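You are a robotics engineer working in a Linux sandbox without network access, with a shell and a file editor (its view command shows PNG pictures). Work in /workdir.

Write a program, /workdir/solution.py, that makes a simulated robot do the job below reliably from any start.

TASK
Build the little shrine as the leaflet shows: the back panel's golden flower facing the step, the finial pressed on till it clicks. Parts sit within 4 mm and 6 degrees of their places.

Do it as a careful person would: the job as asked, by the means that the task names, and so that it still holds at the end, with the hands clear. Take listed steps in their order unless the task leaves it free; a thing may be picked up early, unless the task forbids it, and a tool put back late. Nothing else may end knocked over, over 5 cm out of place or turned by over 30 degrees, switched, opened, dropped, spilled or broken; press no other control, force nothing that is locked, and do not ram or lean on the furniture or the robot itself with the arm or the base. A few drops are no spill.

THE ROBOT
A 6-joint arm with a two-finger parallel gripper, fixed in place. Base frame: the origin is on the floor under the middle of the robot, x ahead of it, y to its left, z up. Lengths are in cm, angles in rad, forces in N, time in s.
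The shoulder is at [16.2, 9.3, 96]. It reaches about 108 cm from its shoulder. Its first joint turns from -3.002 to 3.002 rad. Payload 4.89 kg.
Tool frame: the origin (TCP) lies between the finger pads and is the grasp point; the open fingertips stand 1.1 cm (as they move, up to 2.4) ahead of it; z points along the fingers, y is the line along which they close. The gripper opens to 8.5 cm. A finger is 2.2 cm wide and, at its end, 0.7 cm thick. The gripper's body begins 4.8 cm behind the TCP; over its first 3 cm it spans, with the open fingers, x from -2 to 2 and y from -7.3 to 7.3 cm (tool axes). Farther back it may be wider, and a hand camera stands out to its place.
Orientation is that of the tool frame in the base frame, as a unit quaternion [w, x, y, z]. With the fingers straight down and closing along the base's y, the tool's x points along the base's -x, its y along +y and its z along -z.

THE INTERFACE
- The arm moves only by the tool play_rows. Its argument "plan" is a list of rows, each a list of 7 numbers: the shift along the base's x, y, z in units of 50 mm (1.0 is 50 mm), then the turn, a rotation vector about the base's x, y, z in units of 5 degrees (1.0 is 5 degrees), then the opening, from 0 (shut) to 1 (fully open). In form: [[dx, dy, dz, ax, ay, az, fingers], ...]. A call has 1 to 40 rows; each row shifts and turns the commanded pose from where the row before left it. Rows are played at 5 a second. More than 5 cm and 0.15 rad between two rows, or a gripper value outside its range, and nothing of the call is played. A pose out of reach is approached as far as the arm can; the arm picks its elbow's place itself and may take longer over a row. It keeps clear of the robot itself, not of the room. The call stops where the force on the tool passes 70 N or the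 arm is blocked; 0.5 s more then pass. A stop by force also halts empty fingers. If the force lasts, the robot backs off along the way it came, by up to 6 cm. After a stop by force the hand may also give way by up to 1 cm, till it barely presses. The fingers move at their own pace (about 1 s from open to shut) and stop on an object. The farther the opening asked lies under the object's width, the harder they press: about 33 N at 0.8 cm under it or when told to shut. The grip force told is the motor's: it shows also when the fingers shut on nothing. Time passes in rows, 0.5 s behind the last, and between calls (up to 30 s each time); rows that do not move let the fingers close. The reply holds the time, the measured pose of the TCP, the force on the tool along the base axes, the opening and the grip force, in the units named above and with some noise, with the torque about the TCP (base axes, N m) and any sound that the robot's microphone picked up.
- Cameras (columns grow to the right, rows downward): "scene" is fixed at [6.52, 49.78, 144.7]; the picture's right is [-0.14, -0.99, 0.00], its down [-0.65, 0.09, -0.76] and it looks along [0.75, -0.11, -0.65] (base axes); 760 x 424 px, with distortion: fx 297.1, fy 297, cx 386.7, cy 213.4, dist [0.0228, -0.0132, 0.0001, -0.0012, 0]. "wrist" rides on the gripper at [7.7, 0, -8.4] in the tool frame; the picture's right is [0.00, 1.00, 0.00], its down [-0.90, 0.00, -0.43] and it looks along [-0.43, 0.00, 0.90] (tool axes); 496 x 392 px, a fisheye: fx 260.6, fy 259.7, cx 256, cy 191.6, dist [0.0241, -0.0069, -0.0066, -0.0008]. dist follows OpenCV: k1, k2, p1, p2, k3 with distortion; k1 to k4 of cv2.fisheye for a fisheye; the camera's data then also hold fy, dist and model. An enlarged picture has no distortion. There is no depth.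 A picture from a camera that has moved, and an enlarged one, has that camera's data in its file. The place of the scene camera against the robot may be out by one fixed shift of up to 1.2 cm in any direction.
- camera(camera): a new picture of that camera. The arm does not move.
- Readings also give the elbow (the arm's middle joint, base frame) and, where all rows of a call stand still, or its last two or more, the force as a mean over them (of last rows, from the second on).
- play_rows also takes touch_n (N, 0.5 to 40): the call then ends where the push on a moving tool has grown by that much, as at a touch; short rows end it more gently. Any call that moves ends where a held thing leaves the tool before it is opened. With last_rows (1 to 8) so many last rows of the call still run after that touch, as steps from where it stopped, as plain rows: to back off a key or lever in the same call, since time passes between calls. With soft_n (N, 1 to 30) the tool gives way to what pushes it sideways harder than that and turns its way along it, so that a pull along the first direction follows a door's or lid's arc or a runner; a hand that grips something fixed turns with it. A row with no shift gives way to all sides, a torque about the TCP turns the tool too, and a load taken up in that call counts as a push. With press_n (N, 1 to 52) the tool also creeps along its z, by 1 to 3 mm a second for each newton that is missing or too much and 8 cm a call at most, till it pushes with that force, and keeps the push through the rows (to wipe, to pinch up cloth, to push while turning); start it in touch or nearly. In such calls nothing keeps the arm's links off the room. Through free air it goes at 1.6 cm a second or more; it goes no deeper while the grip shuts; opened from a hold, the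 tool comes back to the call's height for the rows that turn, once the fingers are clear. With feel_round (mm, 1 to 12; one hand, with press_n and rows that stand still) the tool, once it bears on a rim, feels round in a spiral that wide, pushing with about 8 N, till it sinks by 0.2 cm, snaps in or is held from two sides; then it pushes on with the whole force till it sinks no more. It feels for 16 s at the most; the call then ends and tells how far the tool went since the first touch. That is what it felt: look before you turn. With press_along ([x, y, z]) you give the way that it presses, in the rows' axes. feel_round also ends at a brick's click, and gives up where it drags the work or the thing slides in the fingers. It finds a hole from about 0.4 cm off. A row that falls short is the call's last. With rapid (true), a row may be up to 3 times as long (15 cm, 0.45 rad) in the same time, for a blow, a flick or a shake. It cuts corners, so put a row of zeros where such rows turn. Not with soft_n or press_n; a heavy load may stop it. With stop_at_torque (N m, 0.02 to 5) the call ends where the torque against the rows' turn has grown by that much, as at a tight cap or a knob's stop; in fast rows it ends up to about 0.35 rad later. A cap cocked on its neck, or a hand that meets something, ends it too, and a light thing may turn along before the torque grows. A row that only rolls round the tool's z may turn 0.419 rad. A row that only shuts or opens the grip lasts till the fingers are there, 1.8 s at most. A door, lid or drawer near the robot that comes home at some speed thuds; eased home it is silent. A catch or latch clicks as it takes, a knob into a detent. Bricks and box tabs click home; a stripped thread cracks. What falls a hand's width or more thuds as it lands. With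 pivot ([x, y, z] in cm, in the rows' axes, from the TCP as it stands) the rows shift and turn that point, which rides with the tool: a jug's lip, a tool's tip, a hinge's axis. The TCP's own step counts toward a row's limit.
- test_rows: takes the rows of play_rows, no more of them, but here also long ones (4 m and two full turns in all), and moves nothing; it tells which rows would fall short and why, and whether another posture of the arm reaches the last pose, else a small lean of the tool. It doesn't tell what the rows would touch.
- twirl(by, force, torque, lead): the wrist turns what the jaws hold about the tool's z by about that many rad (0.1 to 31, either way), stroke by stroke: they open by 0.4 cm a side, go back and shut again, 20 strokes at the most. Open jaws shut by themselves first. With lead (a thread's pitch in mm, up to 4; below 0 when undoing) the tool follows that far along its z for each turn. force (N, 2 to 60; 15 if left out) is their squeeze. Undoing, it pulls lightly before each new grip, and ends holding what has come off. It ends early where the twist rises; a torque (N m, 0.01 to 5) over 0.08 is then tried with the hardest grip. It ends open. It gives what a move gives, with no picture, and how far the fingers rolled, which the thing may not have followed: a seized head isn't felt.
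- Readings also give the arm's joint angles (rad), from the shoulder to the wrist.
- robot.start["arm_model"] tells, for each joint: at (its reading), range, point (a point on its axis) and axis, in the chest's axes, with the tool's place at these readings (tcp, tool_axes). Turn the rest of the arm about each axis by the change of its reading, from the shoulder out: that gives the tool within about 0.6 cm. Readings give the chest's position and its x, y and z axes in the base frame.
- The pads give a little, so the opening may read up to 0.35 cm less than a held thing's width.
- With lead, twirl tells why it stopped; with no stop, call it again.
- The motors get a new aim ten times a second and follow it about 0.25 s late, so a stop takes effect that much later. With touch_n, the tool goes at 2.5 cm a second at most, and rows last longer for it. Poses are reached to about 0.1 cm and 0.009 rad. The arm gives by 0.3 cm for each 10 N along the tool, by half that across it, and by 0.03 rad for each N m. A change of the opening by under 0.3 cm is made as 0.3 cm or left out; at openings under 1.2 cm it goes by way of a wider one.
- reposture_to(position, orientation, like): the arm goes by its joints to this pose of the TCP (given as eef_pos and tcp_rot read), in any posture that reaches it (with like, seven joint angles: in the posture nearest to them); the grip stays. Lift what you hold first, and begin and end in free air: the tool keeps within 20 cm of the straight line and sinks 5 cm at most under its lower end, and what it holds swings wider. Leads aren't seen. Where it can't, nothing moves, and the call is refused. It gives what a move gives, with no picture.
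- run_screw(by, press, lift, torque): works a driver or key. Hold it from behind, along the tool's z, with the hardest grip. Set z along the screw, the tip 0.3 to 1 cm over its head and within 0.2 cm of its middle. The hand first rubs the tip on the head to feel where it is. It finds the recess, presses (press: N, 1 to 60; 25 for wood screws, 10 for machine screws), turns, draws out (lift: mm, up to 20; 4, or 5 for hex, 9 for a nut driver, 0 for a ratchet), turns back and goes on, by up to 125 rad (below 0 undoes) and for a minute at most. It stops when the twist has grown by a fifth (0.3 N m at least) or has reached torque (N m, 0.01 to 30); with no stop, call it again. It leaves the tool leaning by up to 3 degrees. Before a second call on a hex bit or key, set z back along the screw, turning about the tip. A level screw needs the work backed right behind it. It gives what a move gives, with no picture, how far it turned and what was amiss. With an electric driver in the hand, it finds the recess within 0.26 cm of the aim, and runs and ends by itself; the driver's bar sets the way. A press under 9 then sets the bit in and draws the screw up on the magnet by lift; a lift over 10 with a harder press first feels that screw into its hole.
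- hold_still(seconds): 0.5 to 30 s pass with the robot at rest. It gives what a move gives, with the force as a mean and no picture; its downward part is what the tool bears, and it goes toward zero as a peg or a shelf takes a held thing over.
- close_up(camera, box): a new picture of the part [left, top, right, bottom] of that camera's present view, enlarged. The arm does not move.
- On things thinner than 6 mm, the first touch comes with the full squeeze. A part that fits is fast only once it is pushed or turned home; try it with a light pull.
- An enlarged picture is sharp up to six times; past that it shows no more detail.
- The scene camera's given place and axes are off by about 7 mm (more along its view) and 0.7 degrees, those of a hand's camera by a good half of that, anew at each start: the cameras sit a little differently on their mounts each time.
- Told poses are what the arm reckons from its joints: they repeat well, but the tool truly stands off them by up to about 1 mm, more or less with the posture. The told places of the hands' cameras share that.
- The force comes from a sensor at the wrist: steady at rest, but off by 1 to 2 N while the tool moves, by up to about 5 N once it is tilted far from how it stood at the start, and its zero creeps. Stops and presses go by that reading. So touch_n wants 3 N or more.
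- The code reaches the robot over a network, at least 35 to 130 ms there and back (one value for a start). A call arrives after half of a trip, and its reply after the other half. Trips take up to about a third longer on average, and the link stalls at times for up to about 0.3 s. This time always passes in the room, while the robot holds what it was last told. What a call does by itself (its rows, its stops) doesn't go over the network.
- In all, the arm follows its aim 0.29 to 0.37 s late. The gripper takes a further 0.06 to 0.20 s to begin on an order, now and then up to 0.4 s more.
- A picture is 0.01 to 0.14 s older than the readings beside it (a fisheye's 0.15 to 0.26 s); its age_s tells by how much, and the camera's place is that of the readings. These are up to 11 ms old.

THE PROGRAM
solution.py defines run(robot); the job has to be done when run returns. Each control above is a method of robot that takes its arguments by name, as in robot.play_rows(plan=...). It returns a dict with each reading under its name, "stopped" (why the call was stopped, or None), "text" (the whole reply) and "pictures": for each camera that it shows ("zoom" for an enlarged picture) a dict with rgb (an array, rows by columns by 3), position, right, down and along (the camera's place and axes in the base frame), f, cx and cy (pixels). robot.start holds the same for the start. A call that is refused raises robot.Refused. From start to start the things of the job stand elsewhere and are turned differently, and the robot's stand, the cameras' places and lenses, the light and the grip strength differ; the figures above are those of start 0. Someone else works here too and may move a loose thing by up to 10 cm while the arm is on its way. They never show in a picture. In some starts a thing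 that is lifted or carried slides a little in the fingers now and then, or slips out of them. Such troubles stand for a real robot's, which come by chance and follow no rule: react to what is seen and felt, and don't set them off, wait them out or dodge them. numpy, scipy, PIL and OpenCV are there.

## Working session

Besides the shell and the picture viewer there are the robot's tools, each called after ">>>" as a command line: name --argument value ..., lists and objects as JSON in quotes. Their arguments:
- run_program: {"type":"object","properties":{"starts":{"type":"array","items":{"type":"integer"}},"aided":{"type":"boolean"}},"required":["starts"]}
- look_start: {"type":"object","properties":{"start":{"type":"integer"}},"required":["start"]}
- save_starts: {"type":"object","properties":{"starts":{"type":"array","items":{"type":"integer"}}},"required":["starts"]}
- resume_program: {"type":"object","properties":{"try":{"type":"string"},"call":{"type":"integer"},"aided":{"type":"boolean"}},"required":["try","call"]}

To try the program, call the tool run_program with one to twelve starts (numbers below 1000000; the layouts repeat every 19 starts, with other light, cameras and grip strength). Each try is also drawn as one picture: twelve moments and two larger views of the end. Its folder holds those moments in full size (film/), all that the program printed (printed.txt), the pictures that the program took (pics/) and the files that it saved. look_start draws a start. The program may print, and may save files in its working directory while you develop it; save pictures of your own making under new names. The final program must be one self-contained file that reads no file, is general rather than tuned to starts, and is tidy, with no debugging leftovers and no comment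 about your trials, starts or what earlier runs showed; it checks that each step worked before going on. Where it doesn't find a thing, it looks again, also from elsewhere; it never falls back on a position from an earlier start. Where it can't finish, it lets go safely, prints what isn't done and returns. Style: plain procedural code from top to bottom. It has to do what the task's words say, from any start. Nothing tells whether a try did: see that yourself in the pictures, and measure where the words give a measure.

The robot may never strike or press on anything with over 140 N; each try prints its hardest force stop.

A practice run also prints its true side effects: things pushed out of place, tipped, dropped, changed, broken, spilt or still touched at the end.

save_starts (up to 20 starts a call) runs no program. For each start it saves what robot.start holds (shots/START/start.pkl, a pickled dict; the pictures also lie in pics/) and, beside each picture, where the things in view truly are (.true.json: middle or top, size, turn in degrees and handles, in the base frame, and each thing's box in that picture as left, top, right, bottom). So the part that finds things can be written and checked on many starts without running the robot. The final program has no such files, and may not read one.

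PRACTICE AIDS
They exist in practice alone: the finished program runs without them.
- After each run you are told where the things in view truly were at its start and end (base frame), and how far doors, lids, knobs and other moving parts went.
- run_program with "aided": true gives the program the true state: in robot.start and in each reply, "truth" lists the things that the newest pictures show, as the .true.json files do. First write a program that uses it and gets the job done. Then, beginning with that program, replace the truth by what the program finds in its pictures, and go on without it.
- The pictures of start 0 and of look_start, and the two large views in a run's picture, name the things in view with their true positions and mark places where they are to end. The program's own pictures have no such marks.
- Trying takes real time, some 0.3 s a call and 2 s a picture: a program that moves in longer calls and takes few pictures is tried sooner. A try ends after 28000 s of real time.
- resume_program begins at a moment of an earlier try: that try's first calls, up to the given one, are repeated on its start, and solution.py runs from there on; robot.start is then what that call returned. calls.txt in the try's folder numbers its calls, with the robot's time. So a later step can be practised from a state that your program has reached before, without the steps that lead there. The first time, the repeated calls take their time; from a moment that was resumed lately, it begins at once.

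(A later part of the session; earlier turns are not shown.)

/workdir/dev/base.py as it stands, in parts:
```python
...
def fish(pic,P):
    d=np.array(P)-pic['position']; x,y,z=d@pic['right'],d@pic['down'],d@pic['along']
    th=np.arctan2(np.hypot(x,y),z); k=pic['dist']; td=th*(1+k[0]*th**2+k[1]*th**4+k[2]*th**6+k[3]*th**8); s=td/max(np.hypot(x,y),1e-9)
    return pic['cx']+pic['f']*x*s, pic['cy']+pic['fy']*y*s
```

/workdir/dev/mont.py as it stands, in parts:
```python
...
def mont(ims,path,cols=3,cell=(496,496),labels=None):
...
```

View /tmp/a.png

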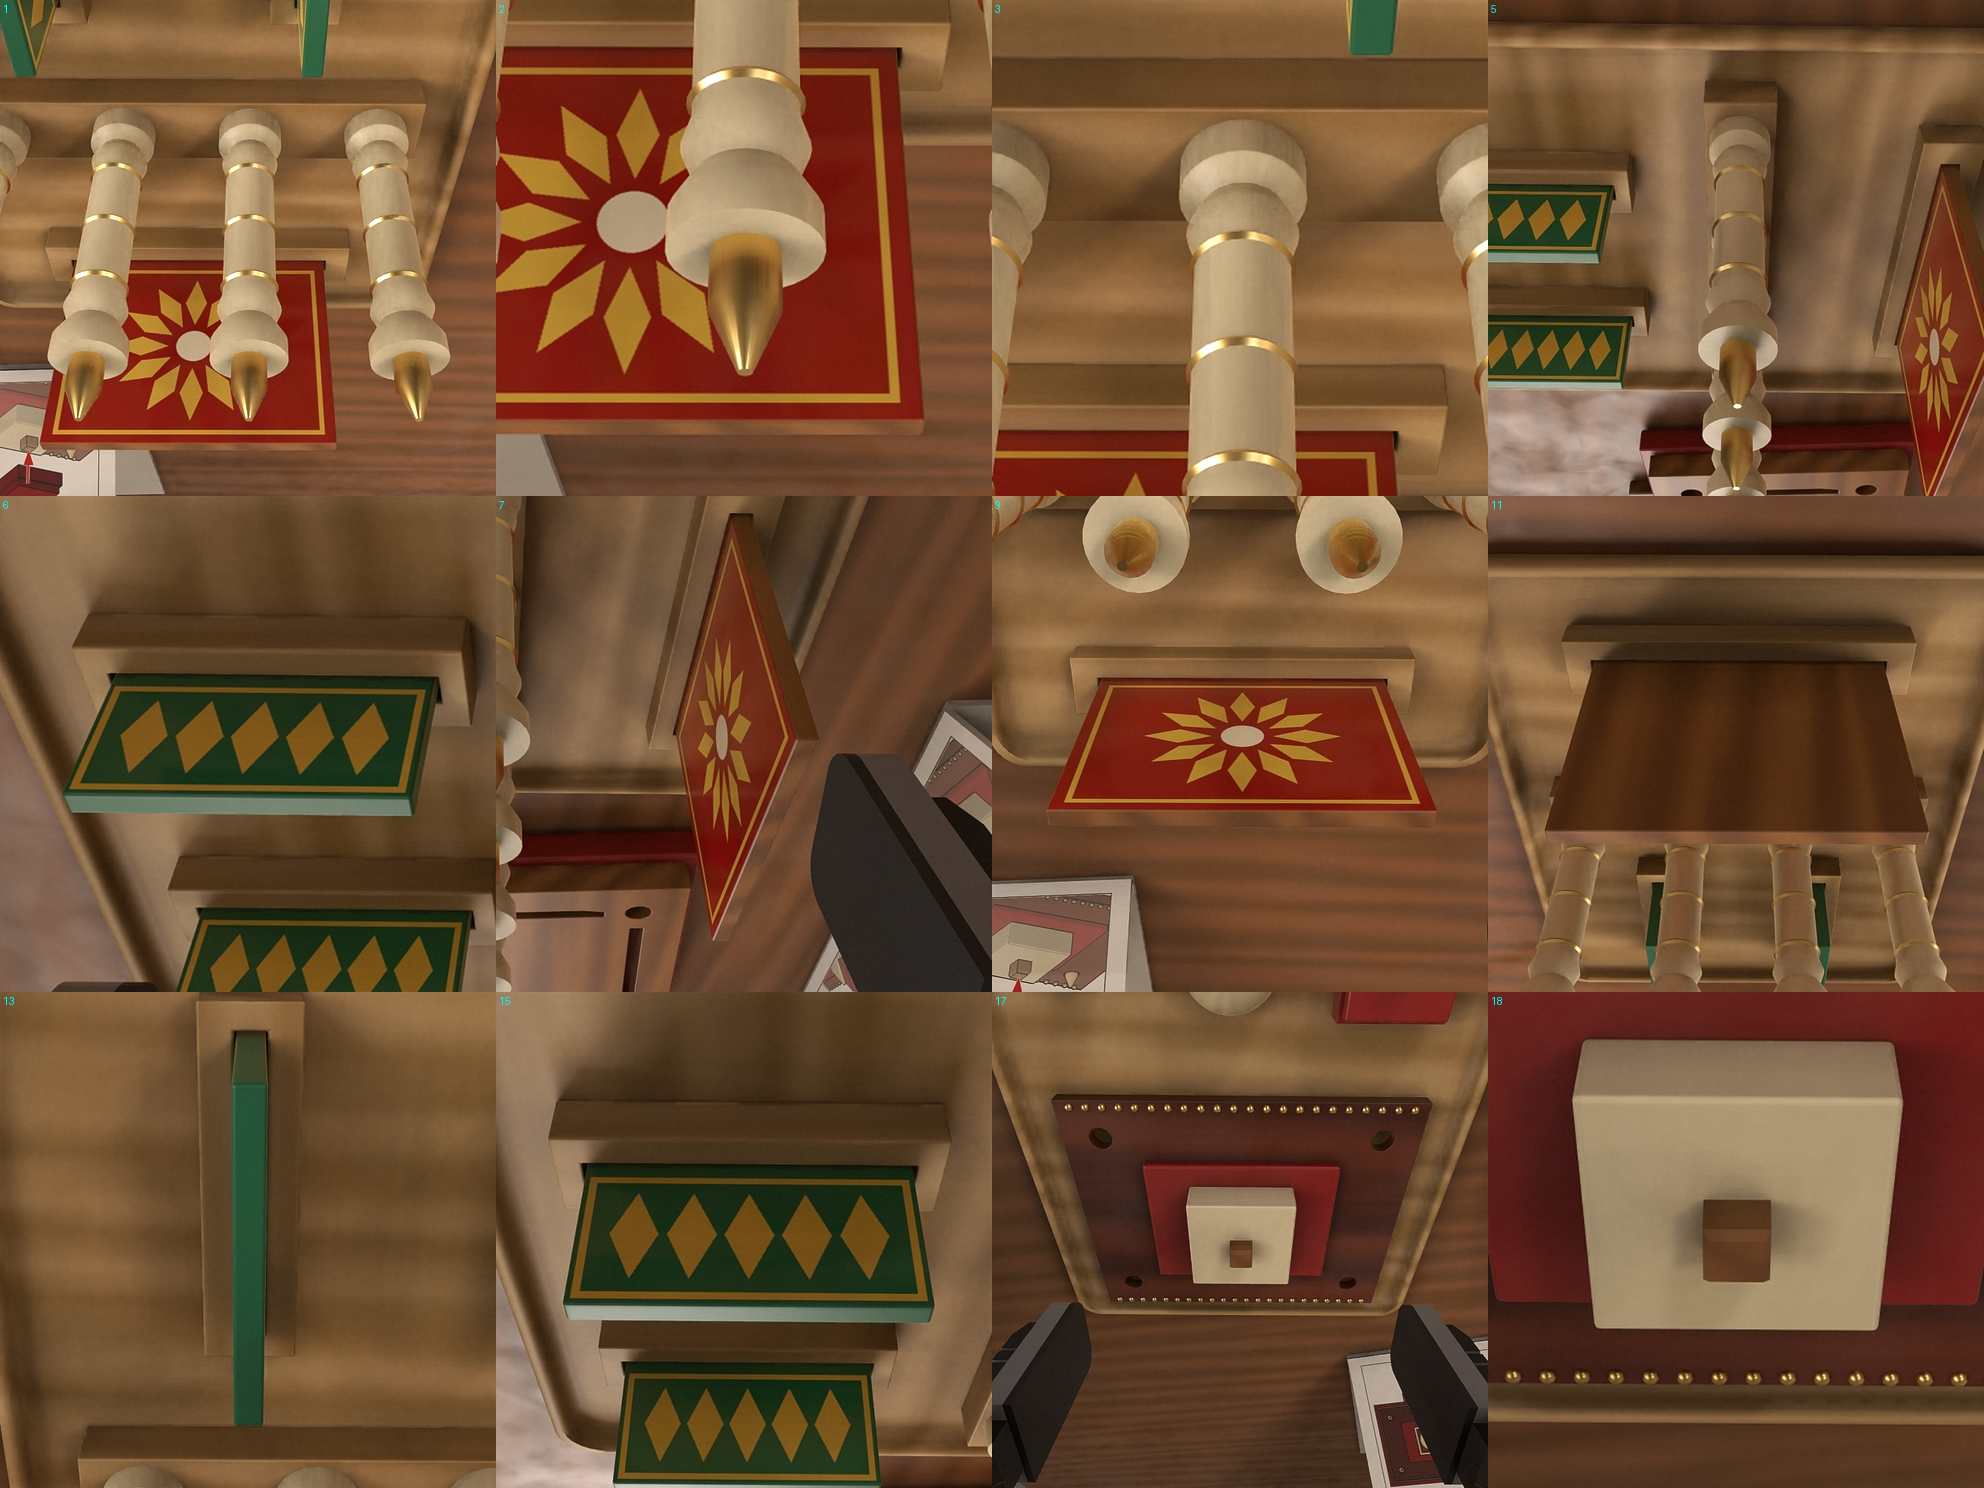

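View /tmp/b.png

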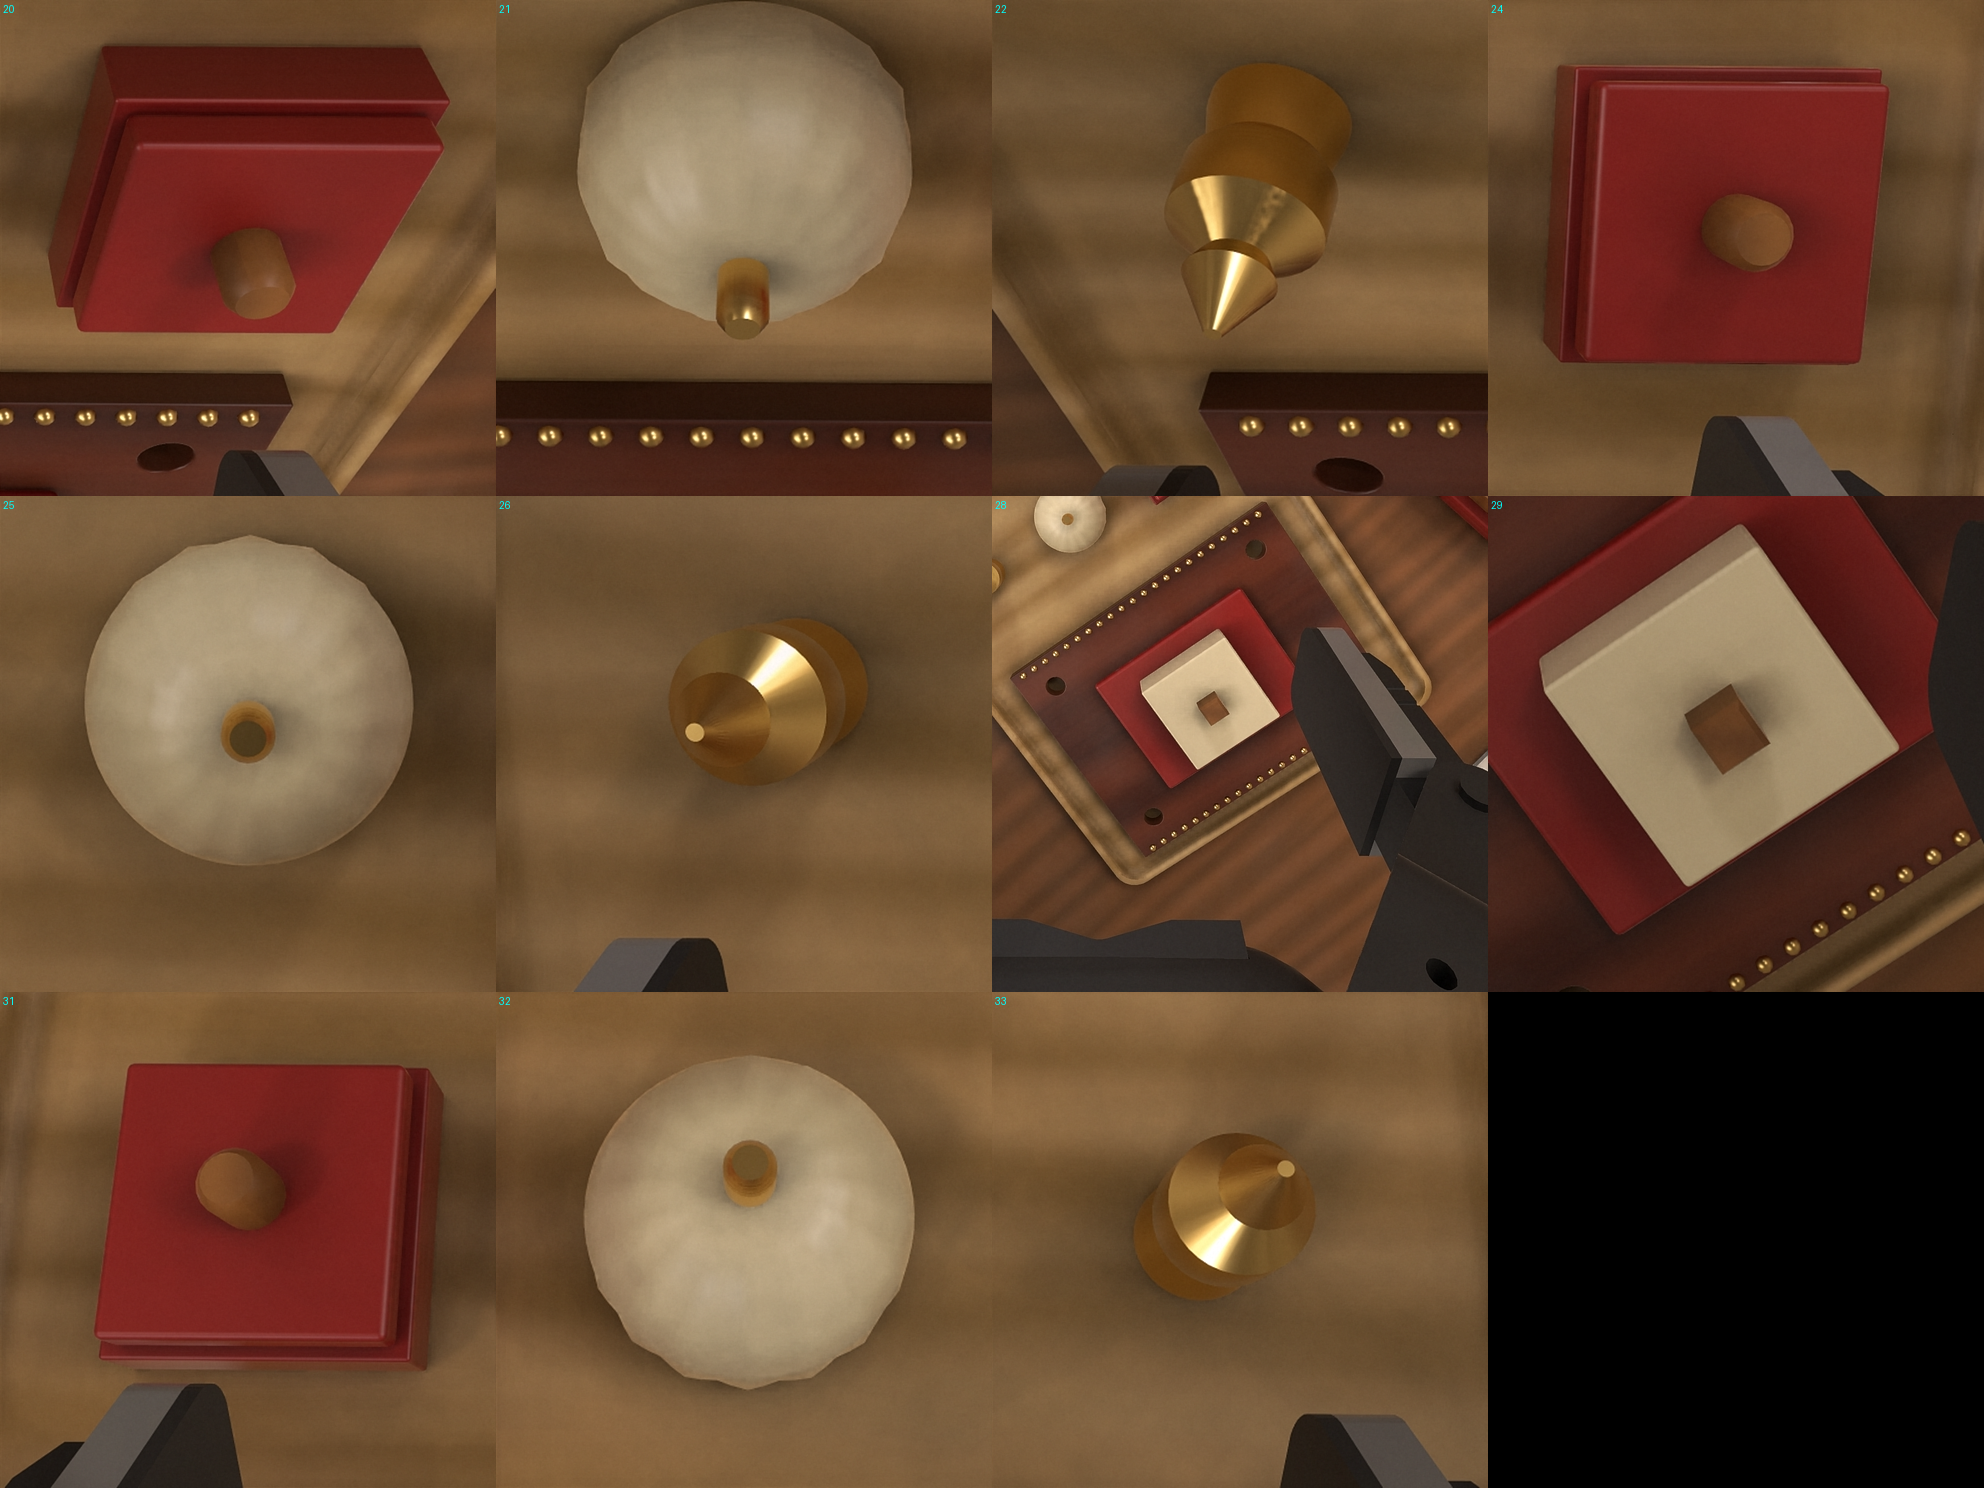

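View /tmp/c.png

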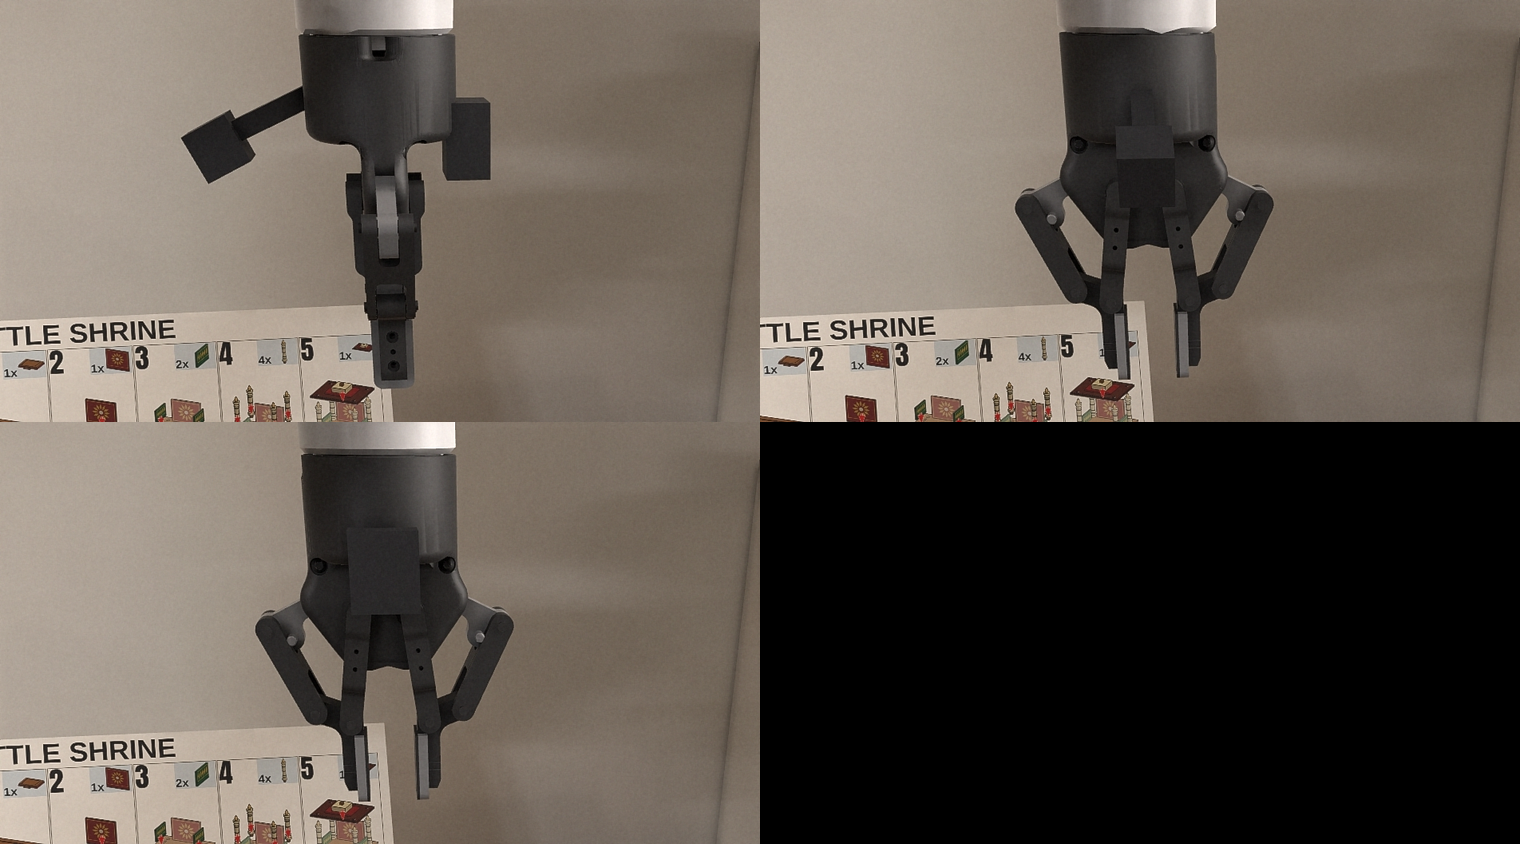

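```bash
cd /workdir
cat > dev/vis0.py <<'E'
import numpy as np, cv2
from scipy.spatial.transform import Rotation as Rot
def pose(p=(0,0,0),R=None):
    T=np.eye(4); T[:3,3]=p
    if R is not None: T[:3,:3]=R
    return T
def Rz(a): return Rot.from_rotvec([0,0,a]).as_matrix()
def step(d): return pose(d[:3],Rot.from_rotvec(d[3:6]).as_matrix())
def ap(T,P): return P@T[:3,:3].T+T[:3,3]
inv=np.linalg.inv
def campose(pic): return pose(pic['position'],Rot.from_matrix(np.c_[pic['right'],pic['down'],pic['along']]).as_matrix())
def proj(pic,C,P):
    X=ap(inv(C),P); return X[...,:2]/X[...,2:]*pic['f']+[pic['cx'],pic['cy']]
def ray(pic,C,uv): 
    d=C[:3,:3]@np.array([(uv[0]-pic['cx'])/pic['f'],(uv[1]-pic['cy'])/pic['f'],1]); return d
def back(pic,C,uv,z):
    d=ray(pic,C,uv); return C[:3,3]+d*(z-C[2,3])/d[2]
def line(a,b,gap):
    a,b=np.array(a,float),np.array(b,float); L=np.linalg.norm(b-a); n=max(1,int(round(L/gap)))
    return np.c_[a+np.outer((np.arange(n)+.5)/n,b-a),np.tile((b-a)/L,(n,1))]
def ring(x,y,z,r,gap):
    n=max(10,int(2*np.pi*r/gap)); a=np.arange(n)*2*np.pi/n; c,s=np.cos(a),np.sin(a)
    return np.c_[x+r*c,y+r*s,z+0*a,-s,c,0*a]
def loop(pts,gap): return np.vstack([line(a,b,gap) for a,b in zip(pts,pts[1:]+pts[:1])])
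def inside(m,P):
    hit=np.zeros(P.shape[:-1],bool)
    for x,y,hx,hy,z0,z1 in m.get('boxes',[]):
        hit|=(abs(P[...,0]-x)<hx-.01)&(abs(P[...,1]-y)<hy-.01)&(P[...,2]>z0+.002)&(P[...,2]<z1-.002)
    if 'lathe' in m:
        z,r=np.array(m['lathe']).T
        hit|=np.hypot(P[...,0],P[...,1])<np.interp(P[...,2],z,r,left=0,right=0)-.015
    return hit
STEPS=np.r_[np.geomspace(.04,1,14),np.arange(1.3,16,.35)]
def edges(m,eye,gap):
    E=[]
    for x,y,hx,hy,z0,z1 in m.get('boxes',[]):
        c=[(x-hx,y-hy),(x+hx,y-hy),(x+hx,y+hy),(x-hx,y+hy)]
        E+=[loop([(*k,z) for k in c],gap) for z in (z0,z1)]+[line((*k,z0),(*k,z1),gap) for k in c]
    prof=m.get('lathe',[]); rho,phi=np.hypot(*eye[:2]),np.arctan2(eye[1],eye[0])
    for (z0,r0),(z1,r1) in zip(prof,prof[1:]):
        if z1-z0>.02:
            c=(r0+(r1-r0)/(z1-z0)*(eye[2]-z0))/max(rho,1e-6)
            if abs(c)<1:
                for a in (phi+np.arccos(c),phi-np.arccos(c)):
                    E.append(line((r0*np.cos(a),r0*np.sin(a),z0),(r1*np.cos(a),r1*np.sin(a),z1),gap))
    E+=[ring(0,0,z,r,gap) for z,r in prof]+[ring(*k,gap) for k in m.get('rings',[])]+[loop(k,gap) for k in m.get('loops',[])]
    E=np.vstack(E); d=eye-E[:,:3]; d/=np.linalg.norm(d,axis=1)[:,None]
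    return E[~inside(m,E[:,None,:3]+STEPS[:,None]*d[:,None]).any(1)]
def draw(pic,C,m,T,gap=.15,k=2,im=None):
    if im is None: im=cv2.resize(pic['rgb'],None,fx=k,fy=k,interpolation=cv2.INTER_CUBIC)
    E=edges(m,ap(inv(T),C[:3,3]),gap)
    for u,v in (proj(pic,C,ap(T,E[:,:3]))+.5)*k-.5:
        if abs(u)<5000 and abs(v)<5000: cv2.circle(im,(int(round(u*16)),int(round(v*16))),12,(0,255,255),-1,cv2.LINE_AA,4)
    return im
def match(pic,C,m,T,gap,reach):
    E=edges(m,ap(inv(T),C[:3,3]),gap); P=ap(T,E[:,:3]); uv=proj(pic,C,P); t=proj(pic,C,ap(T,E[:,:3]+.01*E[:,3:]))-uv
    t/=np.linalg.norm(t,axis=1)[:,None]; n=np.c_[-t[:,1],t[:,0]]
    h,w=pic['rgb'].shape[:2]; ok=(uv>4).all(1)&(uv<[w-5,h-5]).all(1); E,uv,t,n=E[ok],uv[ok],t[ok],n[ok]
    if 'L' not in pic: pic['L']=cv2.GaussianBlur(np.log(pic['rgb'].astype(np.float32)+25),(0,0),.7)
    s=np.arange(-reach-1.5,reach+1.6,.5); G=0
    for o in (-1.5,0,1.5):
        q=(uv[:,None]+s[:,None]*n[:,None]+o*t[:,None]).astype(np.float32); G=G+cv2.remap(pic['L'],q[...,0],q[...,1],cv2.INTER_LINEAR,borderMode=cv2.BORDER_REPLICATE)/3
    g=np.linalg.norm(G[:,2:]-G[:,:-2],axis=2); s=s[2:-2]
    a,b,c=g[:,:-2],g[:,1:-1],g[:,2:]
    sc=np.where((b>=a)&(b>c),np.sqrt(b),0)*np.exp(-.5*(s/reach*1.3)**2); j=sc.argmax(1); i=np.arange(len(j))
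    a,b,c=a[i,j],b[i,j],c[i,j]
    off=s[j]+.5*np.clip(.5*(a-c)/np.minimum(a-2*b+c,-1e-9),-1,1)
    return E[:,:3],uv+off[:,None]*n,n,np.clip((b-.02)/.08,0,1)*(sc[i,j]>0),off
E
cat > dev/cal1.py <<'E'
import sys; sys.path.insert(0,'dev')
from vis0 import *; from mont import *
from scipy.optimize import least_squares
o=[x[1] for x in pickle.load(open('runs/003_start1/out.pkl','rb')) if x[0]=='plinthz']
# hole centres by blob, bundle adjust
obs=[]
for p in o:
    g=cv2.GaussianBlur(p['rgb'][...,0].astype(np.float32),(0,0),.7); bg=cv2.medianBlur(p['rgb'][...,0].copy(),61).astype(np.float32)
    n,l,st,ce=cv2.connectedComponentsWithStats((g<.62*bg).astype(np.uint8))
    C=campose(p)
    for i in range(1,n):
        if 100<st[i,4]<700 and .7<st[i,2]/st[i,3]<1.4 and st[i,4]/st[i,2]/st[i,3]>.6:
            P=back(p,C,ce[i],77); q=Rz(np.radians(41))@(P-[72.7,12.4,77])
            if abs(abs(q[0])-7.4)<1.2 and abs(q[1])<8: obs.append((p,ce[i],np.sign(q[:2]))); print(np.round(q,2),st[i,4],end=' ')
    print()
def res(x):
    T=pose([x[0],x[1],77],Rz(x[2])); M=step(x[3:9])
    return np.concatenate([proj(p,campose(p)@M,ap(T,np.array([s[0]*x[9],s[1]*x[10],0])))-uv for p,uv,s in obs])
r=least_squares(res,[73,13,-.7,0,0,0,0,0,0,7.4,5.2]); print(np.round(r.x,4),np.degrees(r.x[[2,6,7,8]]),np.round(r.fun,1))
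x=r.x; T=pose([x[0],x[1],77],Rz(x[2])); M=step(x[3:9]); np.save('/tmp/M1.npy',M); np.save('/tmp/T1.npy',T)
ims=[]
for p in o[:3]:
    X,Y=np.meshgrid(np.arange(-11,11,.025),np.arange(10,-12,-.025)); uv=proj(p,campose(p)@M,ap(T,np.stack([X,Y,0*X],-1))).astype(np.float32)
    ims.append(cv2.remap(p['rgb'],uv[...,0],uv[...,1],cv2.INTER_CUBIC))
im=ims[0][...,0].astype(float)
def cross(pr,c):
    g=np.abs(np.diff(pr)); return [round(float((c[i]+c[i+1])/2),3) for i in range(3,len(g)-3) if g[i]==g[i-3:i+4].max() and g[i]>5]
xs,ys=X[0],Y[:,0]
for k in range(3):
    im=ims[k][...,:2].astype(float).sum(2)/1.5
    for y in (-5.2,0,5.2): j=np.argmin(abs(ys-y)); print('y',y,cross(im[j-2:j+3].mean(0),xs))
    for xx in (-7.4,0,7.4): j=np.argmin(abs(xs-xx)); print('x',xx,cross(im[:,j-2:j+3].mean(1),ys))
E
python3 dev/cal1.py
```

```text
[ 7.29 -4.92  0.  ] 329 [-7.26 -4.85  0.  ] 330 [7.34 5.6  0.  ] 292 [-7.2   5.67  0.  ] 277 
[ 7.18 -4.98  0.  ] 336 [-7.23 -4.92  0.  ] 331 [7.23 5.4  0.  ] 167 [-7.17  5.49  0.  ] 157 
[-7.8  -4.36  0.  ] 340 [-7.74  6.18  0.  ] 322 [ 6.76 -4.42  0.  ] 295 [6.81 6.1  0.  ] 293 
[-7.83 -4.31  0.  ] 406 [-7.77  6.16  0.  ] 380 [ 6.63 -4.38  0.  ] 202 [6.7  6.07 0.  ] 198 
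[-7.62  6.54  0.  ] 327 [-7.67 -4.    0.  ] 321 [6.95 6.45 0.  ] 306 [ 6.88 -4.06  0.  ] 286 
[7.66 6.47 0.  ] 324 [ 7.6  -4.03  0.  ] 303 [-6.86  6.55  0.  ] 276 [-6.93 -3.95  0.  ] 270 
[ 7.32856e+01  1.30561e+01 -7.14200e-01 -3.08000e-02  4.49300e-01
  2.76200e-01 -2.20000e-03  1.60000e-03 -6.50000e-03  7.21940e+00
  5.21870e+00] [-40.92238821  -0.12404464   0.09129395  -0.36987896] [ 0.1 -0.3  0.3 -0.1  0.2 -0.2  0.3 -0.1 -0.1 -0.  -0.3  0.4  0.1  0.
 -0.1  0.1  0.2 -0.2  0.  -0.2 -0.1 -0.2 -0.  -0.2 -0.3  0.5 -0.5  0.4
 -0.2  0.1 -0.3  0.   0.3 -0.1  0.4 -0.2  0.2 -0.2  0.3 -0.  -0.2 -0.2
  0.2  0.1 -0.5  0.2 -0.   0.3]
y -5.2 [-9.512, -7.862, -7.662, -7.462, -6.587, 6.613, 6.738, 7.463, 7.688, 7.888, 9.563]
y 0 [-9.512, -7.562, -7.362, -7.212, -6.887, 6.888, 7.188, 7.588, 9.538]
y 5.2 [-10.337, -9.512, -7.862, -7.587, -7.387, -6.587, -5.562, -5.362, 5.338, 5.588, 6.613, 7.388, 7.888, 9.538, 10.463]
x -7.4 [7.537, 5.862, 4.637, 3.612, 3.387, -3.538, -4.588, -4.763, -5.638, -5.813, -7.513, -7.813]
x 0 [7.537, 5.562, 5.187, 4.912, 4.762, -7.488, -7.863, -9.388]
x 7.4 [7.537, 5.862, 4.637, 3.612, -3.563, -4.588, -4.763, -5.838, -7.488, -7.838]
y -5.2 [-9.537, -7.887, -6.612, 6.588, 7.863, 9.538]
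y 0 [-9.537, -7.587, -7.412, -7.187, -6.912, 6.888, 7.163, 7.563, 9.538]
y 5.2 [-9.562, -7.887, -6.612, -5.587, 5.588, 6.588, 7.863, 9.538]
x -7.4 [7.562, 5.862, 4.637, 3.737, 3.587, -3.538, -3.688, -4.588, -5.813, -7.513, -7.938, -8.413, -8.663]
x 0 [7.562, 5.562, 4.912, -7.488, -8.313, -8.438, -8.663, -10.263]
x 7.4 [5.837, 4.637, 3.587, -3.563, -4.463, -4.588, -5.788, -7.513, -7.863, -8.313, -8.413, -8.663]
y -5.2 [-9.712, -9.487, -7.862, -7.537, -6.587, 6.613, 7.863, 9.538]
y 0 [-9.512, -7.537, -7.287, -6.887, 6.913, 7.588, 9.538]
y 5.2 [-9.712, -9.512, -7.862, -7.662, -7.537, -6.587, -5.587, -5.387, 5.238, 5.588, 6.613, 7.363, 7.888, 9.538]
x -7.4 [7.662, 7.537, 5.837, 5.362, 4.612, 3.587, 3.412, -3.563, -4.613, -5.838, -7.513, -7.763]
x 0 [7.512, 5.687, 5.562, 5.262, 4.887, -7.513, -7.738, -9.263]
x 7.4 [9.337, 7.537, 5.837, 4.587, 3.587, -3.588, -4.588, -5.863, -7.488, -7.663, -11.013]
```

```bash
cd /workdir; cat > dev/dims.py <<'E'
import sys; sys.path.insert(0,'dev')
from vis0 import *; from mont import *
from scipy.spatial import cKDTree
def fitdims(build,par,views,T0,free=(0,1,5),its=(8,6,4,3,2,2,2),gap=.12,prior=.1):
    keys=list(par); x=np.r_[np.zeros(6*len(T0)),[par[k] for k in keys]]; x0=x.copy(); nT=len(T0)
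    act=[6*t+i for t in range(nT) for i in free]+list(range(6*nT,len(x)))
    def un(x): return build(**dict(zip(keys,x[6*nT:]))),[T@step(x[6*t:6*t+6]) for t,T in enumerate(T0)]
    for reach in its:
        m,T=un(x); obs=[match(p,C,m,T[t],gap,reach) for p,C,t in views]
        def res(x):
            m,T=un(x); out=[]
            for (p,C,t),(E,uv,n,w,off) in zip(views,obs):
                F=edges(m,ap(inv(T[t]),C[:3,3]),gap/2); j=cKDTree(np.c_[F[:,:3]]).query(E)[1]
                Q=F[j,:3]+((E-F[j,:3])*F[j,3:]).sum(1)[:,None]*F[j,3:]
                out.append(((proj(p,C,ap(T[t],Q))-uv)*n).sum(1))
            return np.concatenate(out)
        r=res(x); w=np.concatenate([o[3] for o in obs]); J=np.stack([np.clip((res(x+np.eye(len(x))[i]*.004)-r)/.004,-400,400) for i in act],1)
        d=np.zeros(len(act)); pr=np.array([1/3 if i<6*nT else 1/prior for i in act])*3
        for k in range(8):
            W=w/(1+((r+J@d)/(reach/4))**2)
            d=np.linalg.solve(J.T@(J*W[:,None])+np.diag(pr**2),-J.T@(W*r)-pr**2*(x-x0)[act])
        x[act]+=d
    m,T=un(x); print({k:round(float(v),3) for k,v in zip(keys,x[6*nT:])},'med',np.median(abs(r[w>.3])).round(2))
    for t in T: print('  pose',t[:3,3].round(2),np.degrees(Rot.from_matrix(t[:3,:3]).as_rotvec()).round(2))
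    return m,T
def P(x,y,z,a): return pose([x,y,z],Rz(np.radians(a)))
E
cat > dev/dims1.py <<'E'
from dims import *
M=np.load('/tmp/M1.npy'); o=[x[1] for x in pickle.load(open('runs/004_start1/out.pkl','rb'))]
V=lambda ids,t=0:[(o[i],campose(o[i])@M,t) for i in ids]
ims=[]
def roof(t=.8,rx=4.8,ry=3.6,rz=1.3,b=2.7,bz=3.2,g=.6,gz=4.15,hr=.62,hx=7.2,hy=5.2,g2=.45):
    return dict(boxes=[(0,0,9.2,7.2,0,t),(0,0,rx,ry,t,rz),(0,0,b,b,rz,bz),(0,0,g,g,bz,gz)],rings=[(i*hx,j*hy,t,hr) for i in(-1,1) for j in(-1,1)])
v=V([17,18,28,29]); m,T=fitdims(roof,dict(t=.8,rx=4.8,ry=3.6,rz=1.3,b=2.7,bz=3.2,g=.6,gz=4.15,hr=.62,hx=7.2,hy=5.2),v,[P(93.9,-5.4,74.5,-56)],its=(16,12,8,6,4,3,2,2),gap=.25,prior=.5)
ims+=[draw(p,C,m,T[0],.25) for p,C,t in v[:2]]
def tier(a=2.3,az=1.2,b=2.1,bz=1.9,r=.5,rz=2.65,r2=.32):
    return dict(boxes=[(0,0,a,a,0,az),(0,0,b,b,az,bz)],lathe=[(bz,r),(rz,r),(2.9,r2)])
v=V([20,24,31]); m,T=fitdims(tier,dict(a=2.3,az=1.2,b=2.1,bz=1.9,r=.5,rz=2.65,r2=.32),v,[P(79.7,-7.5,74.5,-56)],its=(16,12,8,6,4,3,3),prior=.3)
ims+=[draw(p,C,m,T[0]) for p,C,t in v[:2]]
def dome(r0=1.9,r1=2.03,r2=1.9,r3=1.45,r4=.8,h=2.45,r=.28,rz=3.25,rt=.18):
    return dict(lathe=[(0,r0),(.5,r1),(1.1,r2),(1.8,r3),(2.3,r4),(h,r),(rz,r),(3.4,rt)])
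v=V([21,25,32]); m,T=fitdims(dome,dict(r0=1.9,r1=2.03,r2=1.9,r3=1.45,h=2.45,r=.28,rz=3.25,rt=.18),v,[P(83.4,-13.1,74.5,-56)],free=(0,1),its=(12,8,6,4,3,3),prior=.1)
ims+=[draw(p,C,m,T[0]) for p,C,t in v[:2]]
def fin(r0=.85,z1=.9,r1=.7,z2=1.1,r2=.85,z3=1.8,r3=.9,z4=2.35,r4=.4,z5=2.6,r5=.5,r6=.1):
    return dict(lathe=[(0,r0),(z1,r1),(z2,r2),(z3,r3),(z4,r4),(z5,r5),(3.6,r6)])
v=V([22,26,33]); m,T=fitdims(fin,dict(r0=.85,z1=.9,r1=.7,z2=1.1,r2=.85,z3=1.8,r3=.9,z4=2.35,r4=.4,z5=2.6,r5=.5,r6=.1),v,[P(86.8,-18.1,74.5,-56)],free=(0,1),its=(16,12,8,6,4,3,3),gap=.08,prior=.3)
ims+=[draw(p,C,m,T[0],.1) for p,C,t in v[:2]]
mont(ims,'/tmp/a.png',4)
E
python3 dev/dims1.py
```

```text
{'t': 0.839, 'rx': 5.201, 'ry': 3.959, 'rz': 1.373, 'b': 2.794, 'bz': 3.304, 'g': 0.589, 'gz': 4.222, 'hr': 0.566, 'hx': 7.231, 'hy': 5.227} med 0.33
  pose [93.98 -5.4  74.5 ] [  0.     0.   -55.94]
{'a': 2.297, 'az': 1.307, 'b': 2.095, 'bz': 1.887, 'r': 0.502, 'rz': 2.729, 'r2': 0.431} med 0.67
  pose [79.68 -7.53 74.5 ] [  0.     0.   -55.89]
{'r0': 1.913, 'r1': 2.091, 'r2': 2.075, 'r3': 1.456, 'h': 2.478, 'r': 0.299, 'rz': 3.2, 'rt': 0.201} med 0.8
  pose [ 83.48 -13.09  74.5 ] [  0.   0. -56.]
{'r0': 0.891, 'z1': 0.981, 'r1': 0.79, 'z2': 1.106, 'r2': 0.918, 'z3': 2.051, 'r3': 0.956, 'z4': 2.56, 'r4': 0.404, 'z5': 2.861, 'r5': 0.556, 'r6': 0.11} med 0.47
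  pose [ 86.85 -18.1   74.5 ] [  0.   0. -56.]
```

View /tmp/a.png

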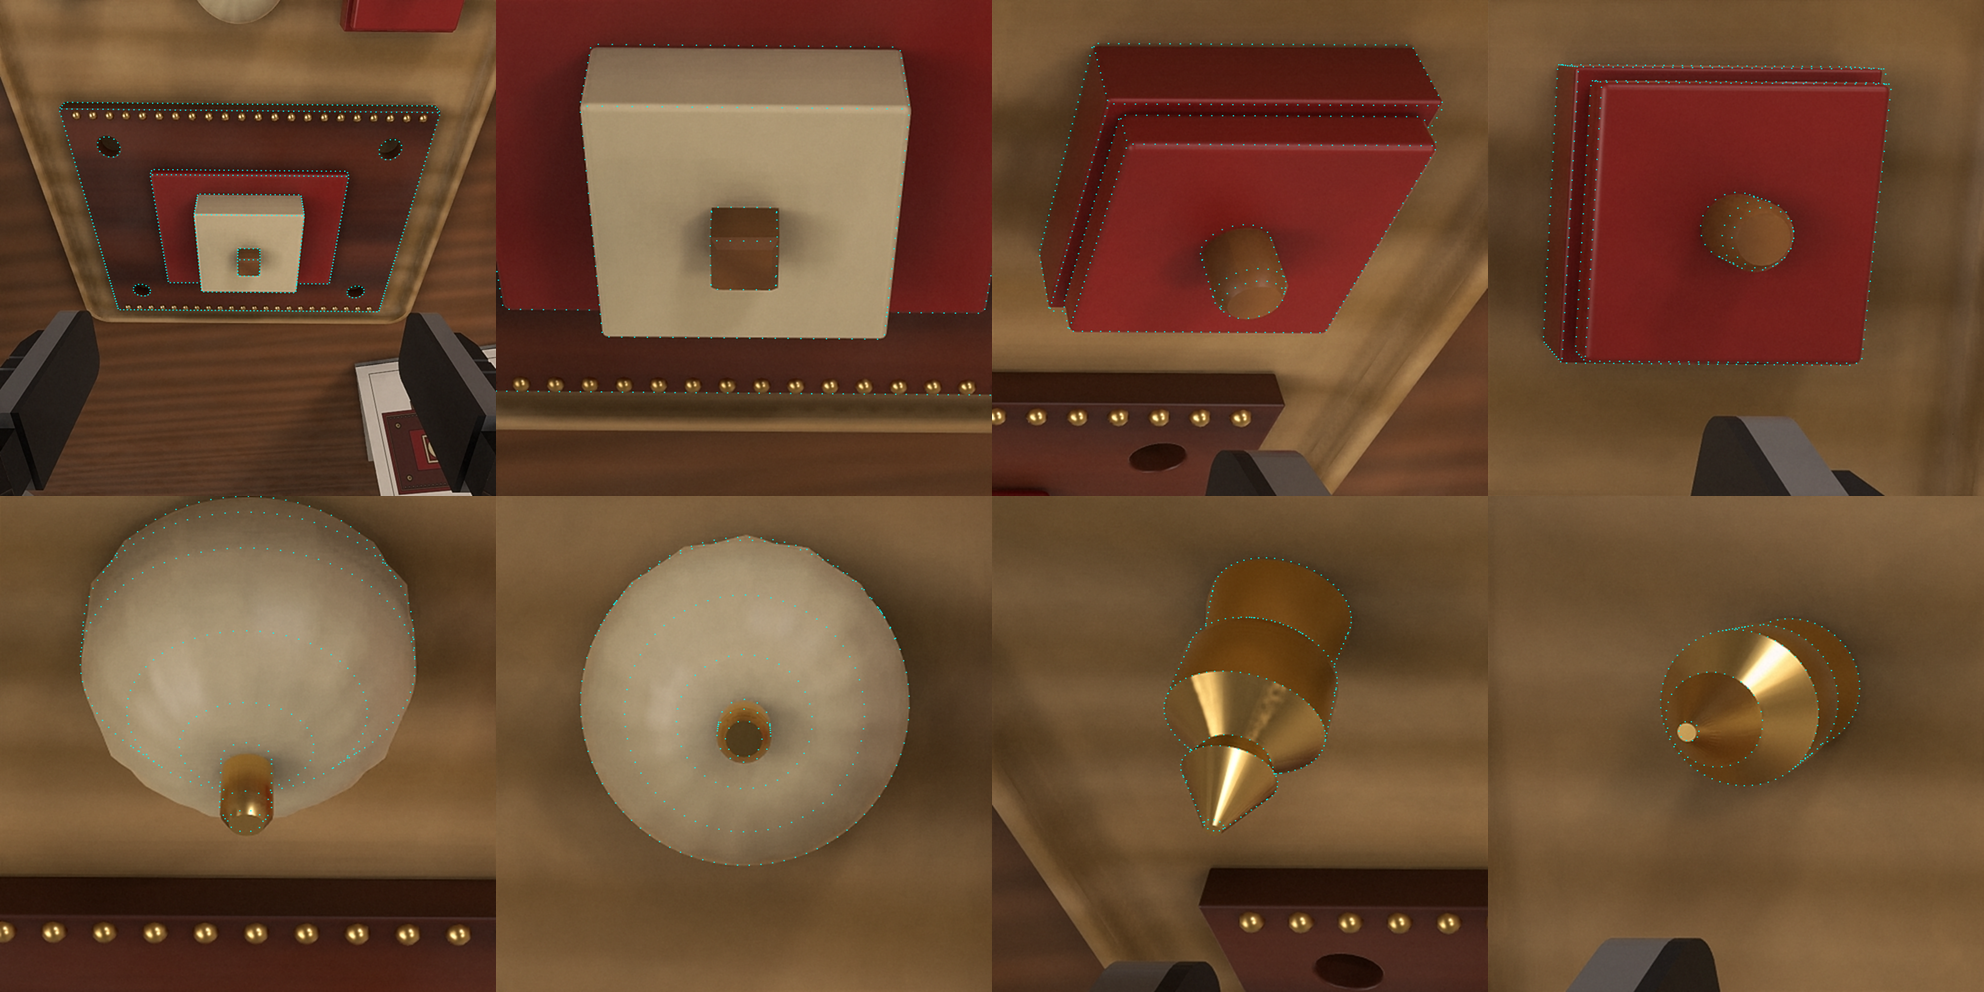

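```bash
cd /workdir; sed -i "s/E+=\[ring(0,0,z,r,gap) for z,r in prof\]/E+=[ring(0,0,z,r,gap) for i,(z,r) in enumerate(prof) if i not in m.get('smooth',())]/" dev/vis0.py
cat > dev/dims2.py <<'E'
from dims import *
M=np.load('/tmp/M1.npy'); o=[x[1] for x in pickle.load(open('runs/004_start1/out.pkl','rb'))]
V=lambda ids,t=0:[(o[i],campose(o[i])@M,t) for i in ids]
ims=[]
def dome(r0,r1,z1,r2,z2,r3,z3,h,r,rz,rt,zt):
    return dict(lathe=[(0,r0),(z1,r1),(z2,r2),(z3,r3),(h-.08,.7),(h,r),(rz,r),(zt,rt)],smooth=(1,2,3,4,6))
v=V([21,25,32]); m,T=fitdims(dome,dict(r0=1.9,r1=2.05,z1=.5,r2=2.03,z2=1.2,r3=1.6,z3=2.0,h=2.55,r=.3,rz=3.25,rt=.2,zt=3.4),v,[P(83.45,-13.1,74.5,-56)],free=(0,1),its=(12,8,6,4,3,3),prior=.1)
ims+=[draw(p,C,m,T[0]) for p,C,t in v[:2]]
def pil(z0,z1,z2,r2,z3,r3,z4,r,z5,z6,z7,r7,z8,r8,z9,z10,rt,z11,rtip,R):
    return dict(lathe=[(z0,R),(z1,R),(z2,r2),(z3,r3),(z4,r),(z6,r),(z7,r7),(z8,r8),(z9,R),(z10,R),(z10+.001,rt),(z11,rt),(12.5,rtip)],smooth=(4,5,11))
v=V([1,2,3,5],0)[:3]+V([1],1)+V([5],2)
m,T=fitdims(pil,dict(z0=1.2,z1=1.9,z2=2.4,r2=.75,z3=2.9,r3=.95,z4=3.4,r=.8,z5=0,z6=8.2,z7=8.8,r7=.95,z8=9.3,r8=.75,z9=10.0,z10=10.5,rt=.48,z11=11.4,rtip=.1,R=1.1),v,[P(51.4,30.6,74.7,-45),P(54.6,27.4,74.7,-45),P(48.3,33.8,74.7,-45)],free=(0,1,3,4),its=(16,12,8,6,4,3,3),gap=.12,prior=.3)
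ims+=[draw(p,C,m,T[t],.15) for p,C,t in v[1:3]]
mont(ims,'/tmp/a.png',2,(800,800))
def rect(p,C,T,xs,zs,y):
    X,Z=np.meshgrid(xs,zs); uv=proj(p,C,ap(T,np.stack([X,y+0*X,Z],-1))).astype(np.float32); return cv2.remap(p['rgb'],uv[...,0],uv[...,1],cv2.INTER_CUBIC)
def panel(t,w,h): return dict(boxes=[(0,0,w,t,0,h)])
v=V([9,11,7,1]); m,T=fitdims(panel,dict(t=.3,w=5.5,h=9.8),v,[P(58.7,34.6,74.5,-45)],free=(0,1,3,5),its=(6,4,3,3,2),prior=.01)
a=rect(*v[0][:2],T[0],np.arange(-6,6,.02),np.arange(10,0,-.02),-.3)
v=V([13,15]); v=[v[1],V([6])[0]]; m,T=fitdims(panel,dict(t=.3,w=3.5,h=4.8),v,[P(44.2,25.8,74.5,45)],free=(0,1,3,5),its=(6,4,3,3,2),prior=.01)
b=rect(*v[0][:2],T[0],np.arange(-4,4,.02),np.arange(5,0,-.02),.3)
W=np.zeros((500,1000,3),np.uint8); W[:,:600]=a; W[:250,600:]=b; Image.fromarray(W).save('/tmp/b.png')
def comps(im,x0,z0):
    g=im[...,1].astype(int); r=im[...,0].astype(int); mk=((g>95)&(r>130)).astype(np.uint8)
    n,l,st,ce=cv2.connectedComponentsWithStats(mk)
    for i in range(1,n):
        if st[i,4]>300: x,y,w,h,A=st[i]; print('  x',round(x0+(x-.5)*.02,2),round(x0+(x+w-.5)*.02,2),'z',round(z0-(y+h-.5)*.02,2),round(z0-(y-.5)*.02,2),A, np.round([x0+ce[i,0]*.02,z0-ce[i,1]*.02],2))
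    return mk
mk=comps(a,-6,10); print(-6+.02*np.nonzero(np.diff(mk[100].astype(int)))[0],10-.02*np.nonzero(np.diff(mk[:,100].astype(int)))[0])
mk=comps(b,-4,5); print(-4+.02*np.nonzero(np.diff(mk[40].astype(int)))[0],5-.02*np.nonzero(np.diff(mk[:,55].astype(int)))[0])
E
python3 dev/dims2.py
```

```text
{'r0': 1.905, 'r1': 2.093, 'z1': 0.458, 'r2': 2.066, 'z2': 1.21, 'r3': 1.724, 'z3': 2.051, 'h': 2.64, 'r': 0.3, 'rz': 3.278, 'rt': 0.203, 'zt': 3.458} med 0.63
  pose [ 83.47 -13.09  74.5 ] [  0.   0. -56.]
{'z0': 1.087, 'z1': 1.883, 'z2': 2.291, 'r2': 0.761, 'z3': 2.618, 'r3': 0.998, 'z4': 3.354, 'r': 0.816, 'z5': 0.0, 'z6': 7.905, 'z7': 8.289, 'r7': 0.858, 'z8': 9.615, 'r8': 0.952, 'z9': 9.769, 'z10': 10.681, 'rt': 0.503, 'z11': 11.609, 'rtip': 0.106, 'R': 1.117} med 0.23
  pose [51.57 30.71 74.7 ] [-1.8e-01  1.0e-02 -4.5e+01]
  pose [54.8  27.49 74.7 ] [ -0.13   0.05 -45.  ]
  pose [48.4  33.73 74.7 ] [ 6.0e-02  1.0e-02 -4.5e+01]
{'t': 0.301, 'w': 5.499, 'h': 9.813} med 0.5
  pose [58.79 34.74 74.5 ] [  0.46  -0.19 -44.78]
{'t': 0.314, 'w': 3.5, 'h': 4.801} med 0.39
  pose [44.37 25.68 74.5 ] [-2.65 -1.1  44.97]
  x -5.11 5.13 z 1.53 9.47 14227 [0.07 5.73]
  x -0.45 0.43 z 6.61 8.85 2526 [-0.    7.71]
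  x -1.65 -0.51 z 6.45 8.41 2602 [-1.08  7.42]
  x 0.53 1.65 z 6.47 8.41 2599 [1.08 7.42]
  x -6.01 -5.51 z 6.91 7.47 619 [-5.76  7.2 ]
  x 5.53 5.99 z 6.97 7.37 409 [5.76 7.17]
  x -2.83 -0.93 z 6.07 7.19 2507 [-1.86  6.62]
  x 0.95 2.83 z 6.07 7.17 2504 [1.87 6.61]
  x -6.01 -5.51 z 4.17 6.33 2158 [-5.77  5.28]
  x -0.73 0.73 z 4.77 6.25 4179 [0.   5.51]
  x -3.25 -1.09 z 5.09 5.97 2516 [-2.15  5.53]
  x 1.11 3.25 z 5.07 5.97 2550 [2.17 5.51]
  x -2.81 -0.95 z 3.85 4.97 2558 [-1.86  4.43]
  x 0.95 2.83 z 3.83 4.97 2585 [1.88 4.41]
  x -1.65 -0.51 z 2.63 4.57 2589 [-1.07  3.61]
  x 0.53 1.67 z 2.61 4.55 2573 [1.09 3.6 ]
  x -0.43 0.45 z 2.17 4.43 2536 [0.01 3.32]
  x 0.57 5.99 z 0.01 3.87 10217 [3.94 0.67]
  x -6.01 0.41 z 0.01 2.97 9706 [-4.18  0.72]
[-5.1  -4.94 -1.6  -1.14 -0.34  0.3   1.12  1.58  4.92  5.1 ] [9.48 9.3  1.72 1.6  0.78 0.68 0.6 ]
  x -4.01 -3.47 z 0.27 5.01 5236 [-3.77  2.64]
  x -3.43 0.39 z 4.97 5.01 361 [-1.62  4.99]
  x 3.45 3.99 z 4.11 5.01 940 [3.75 4.63]
  x 3.53 3.99 z 0.97 2.39 1028 [3.78 1.73]
[-3.52  3.72  3.78  3.8   3.84  3.88  3.9 ] [4.98]
```

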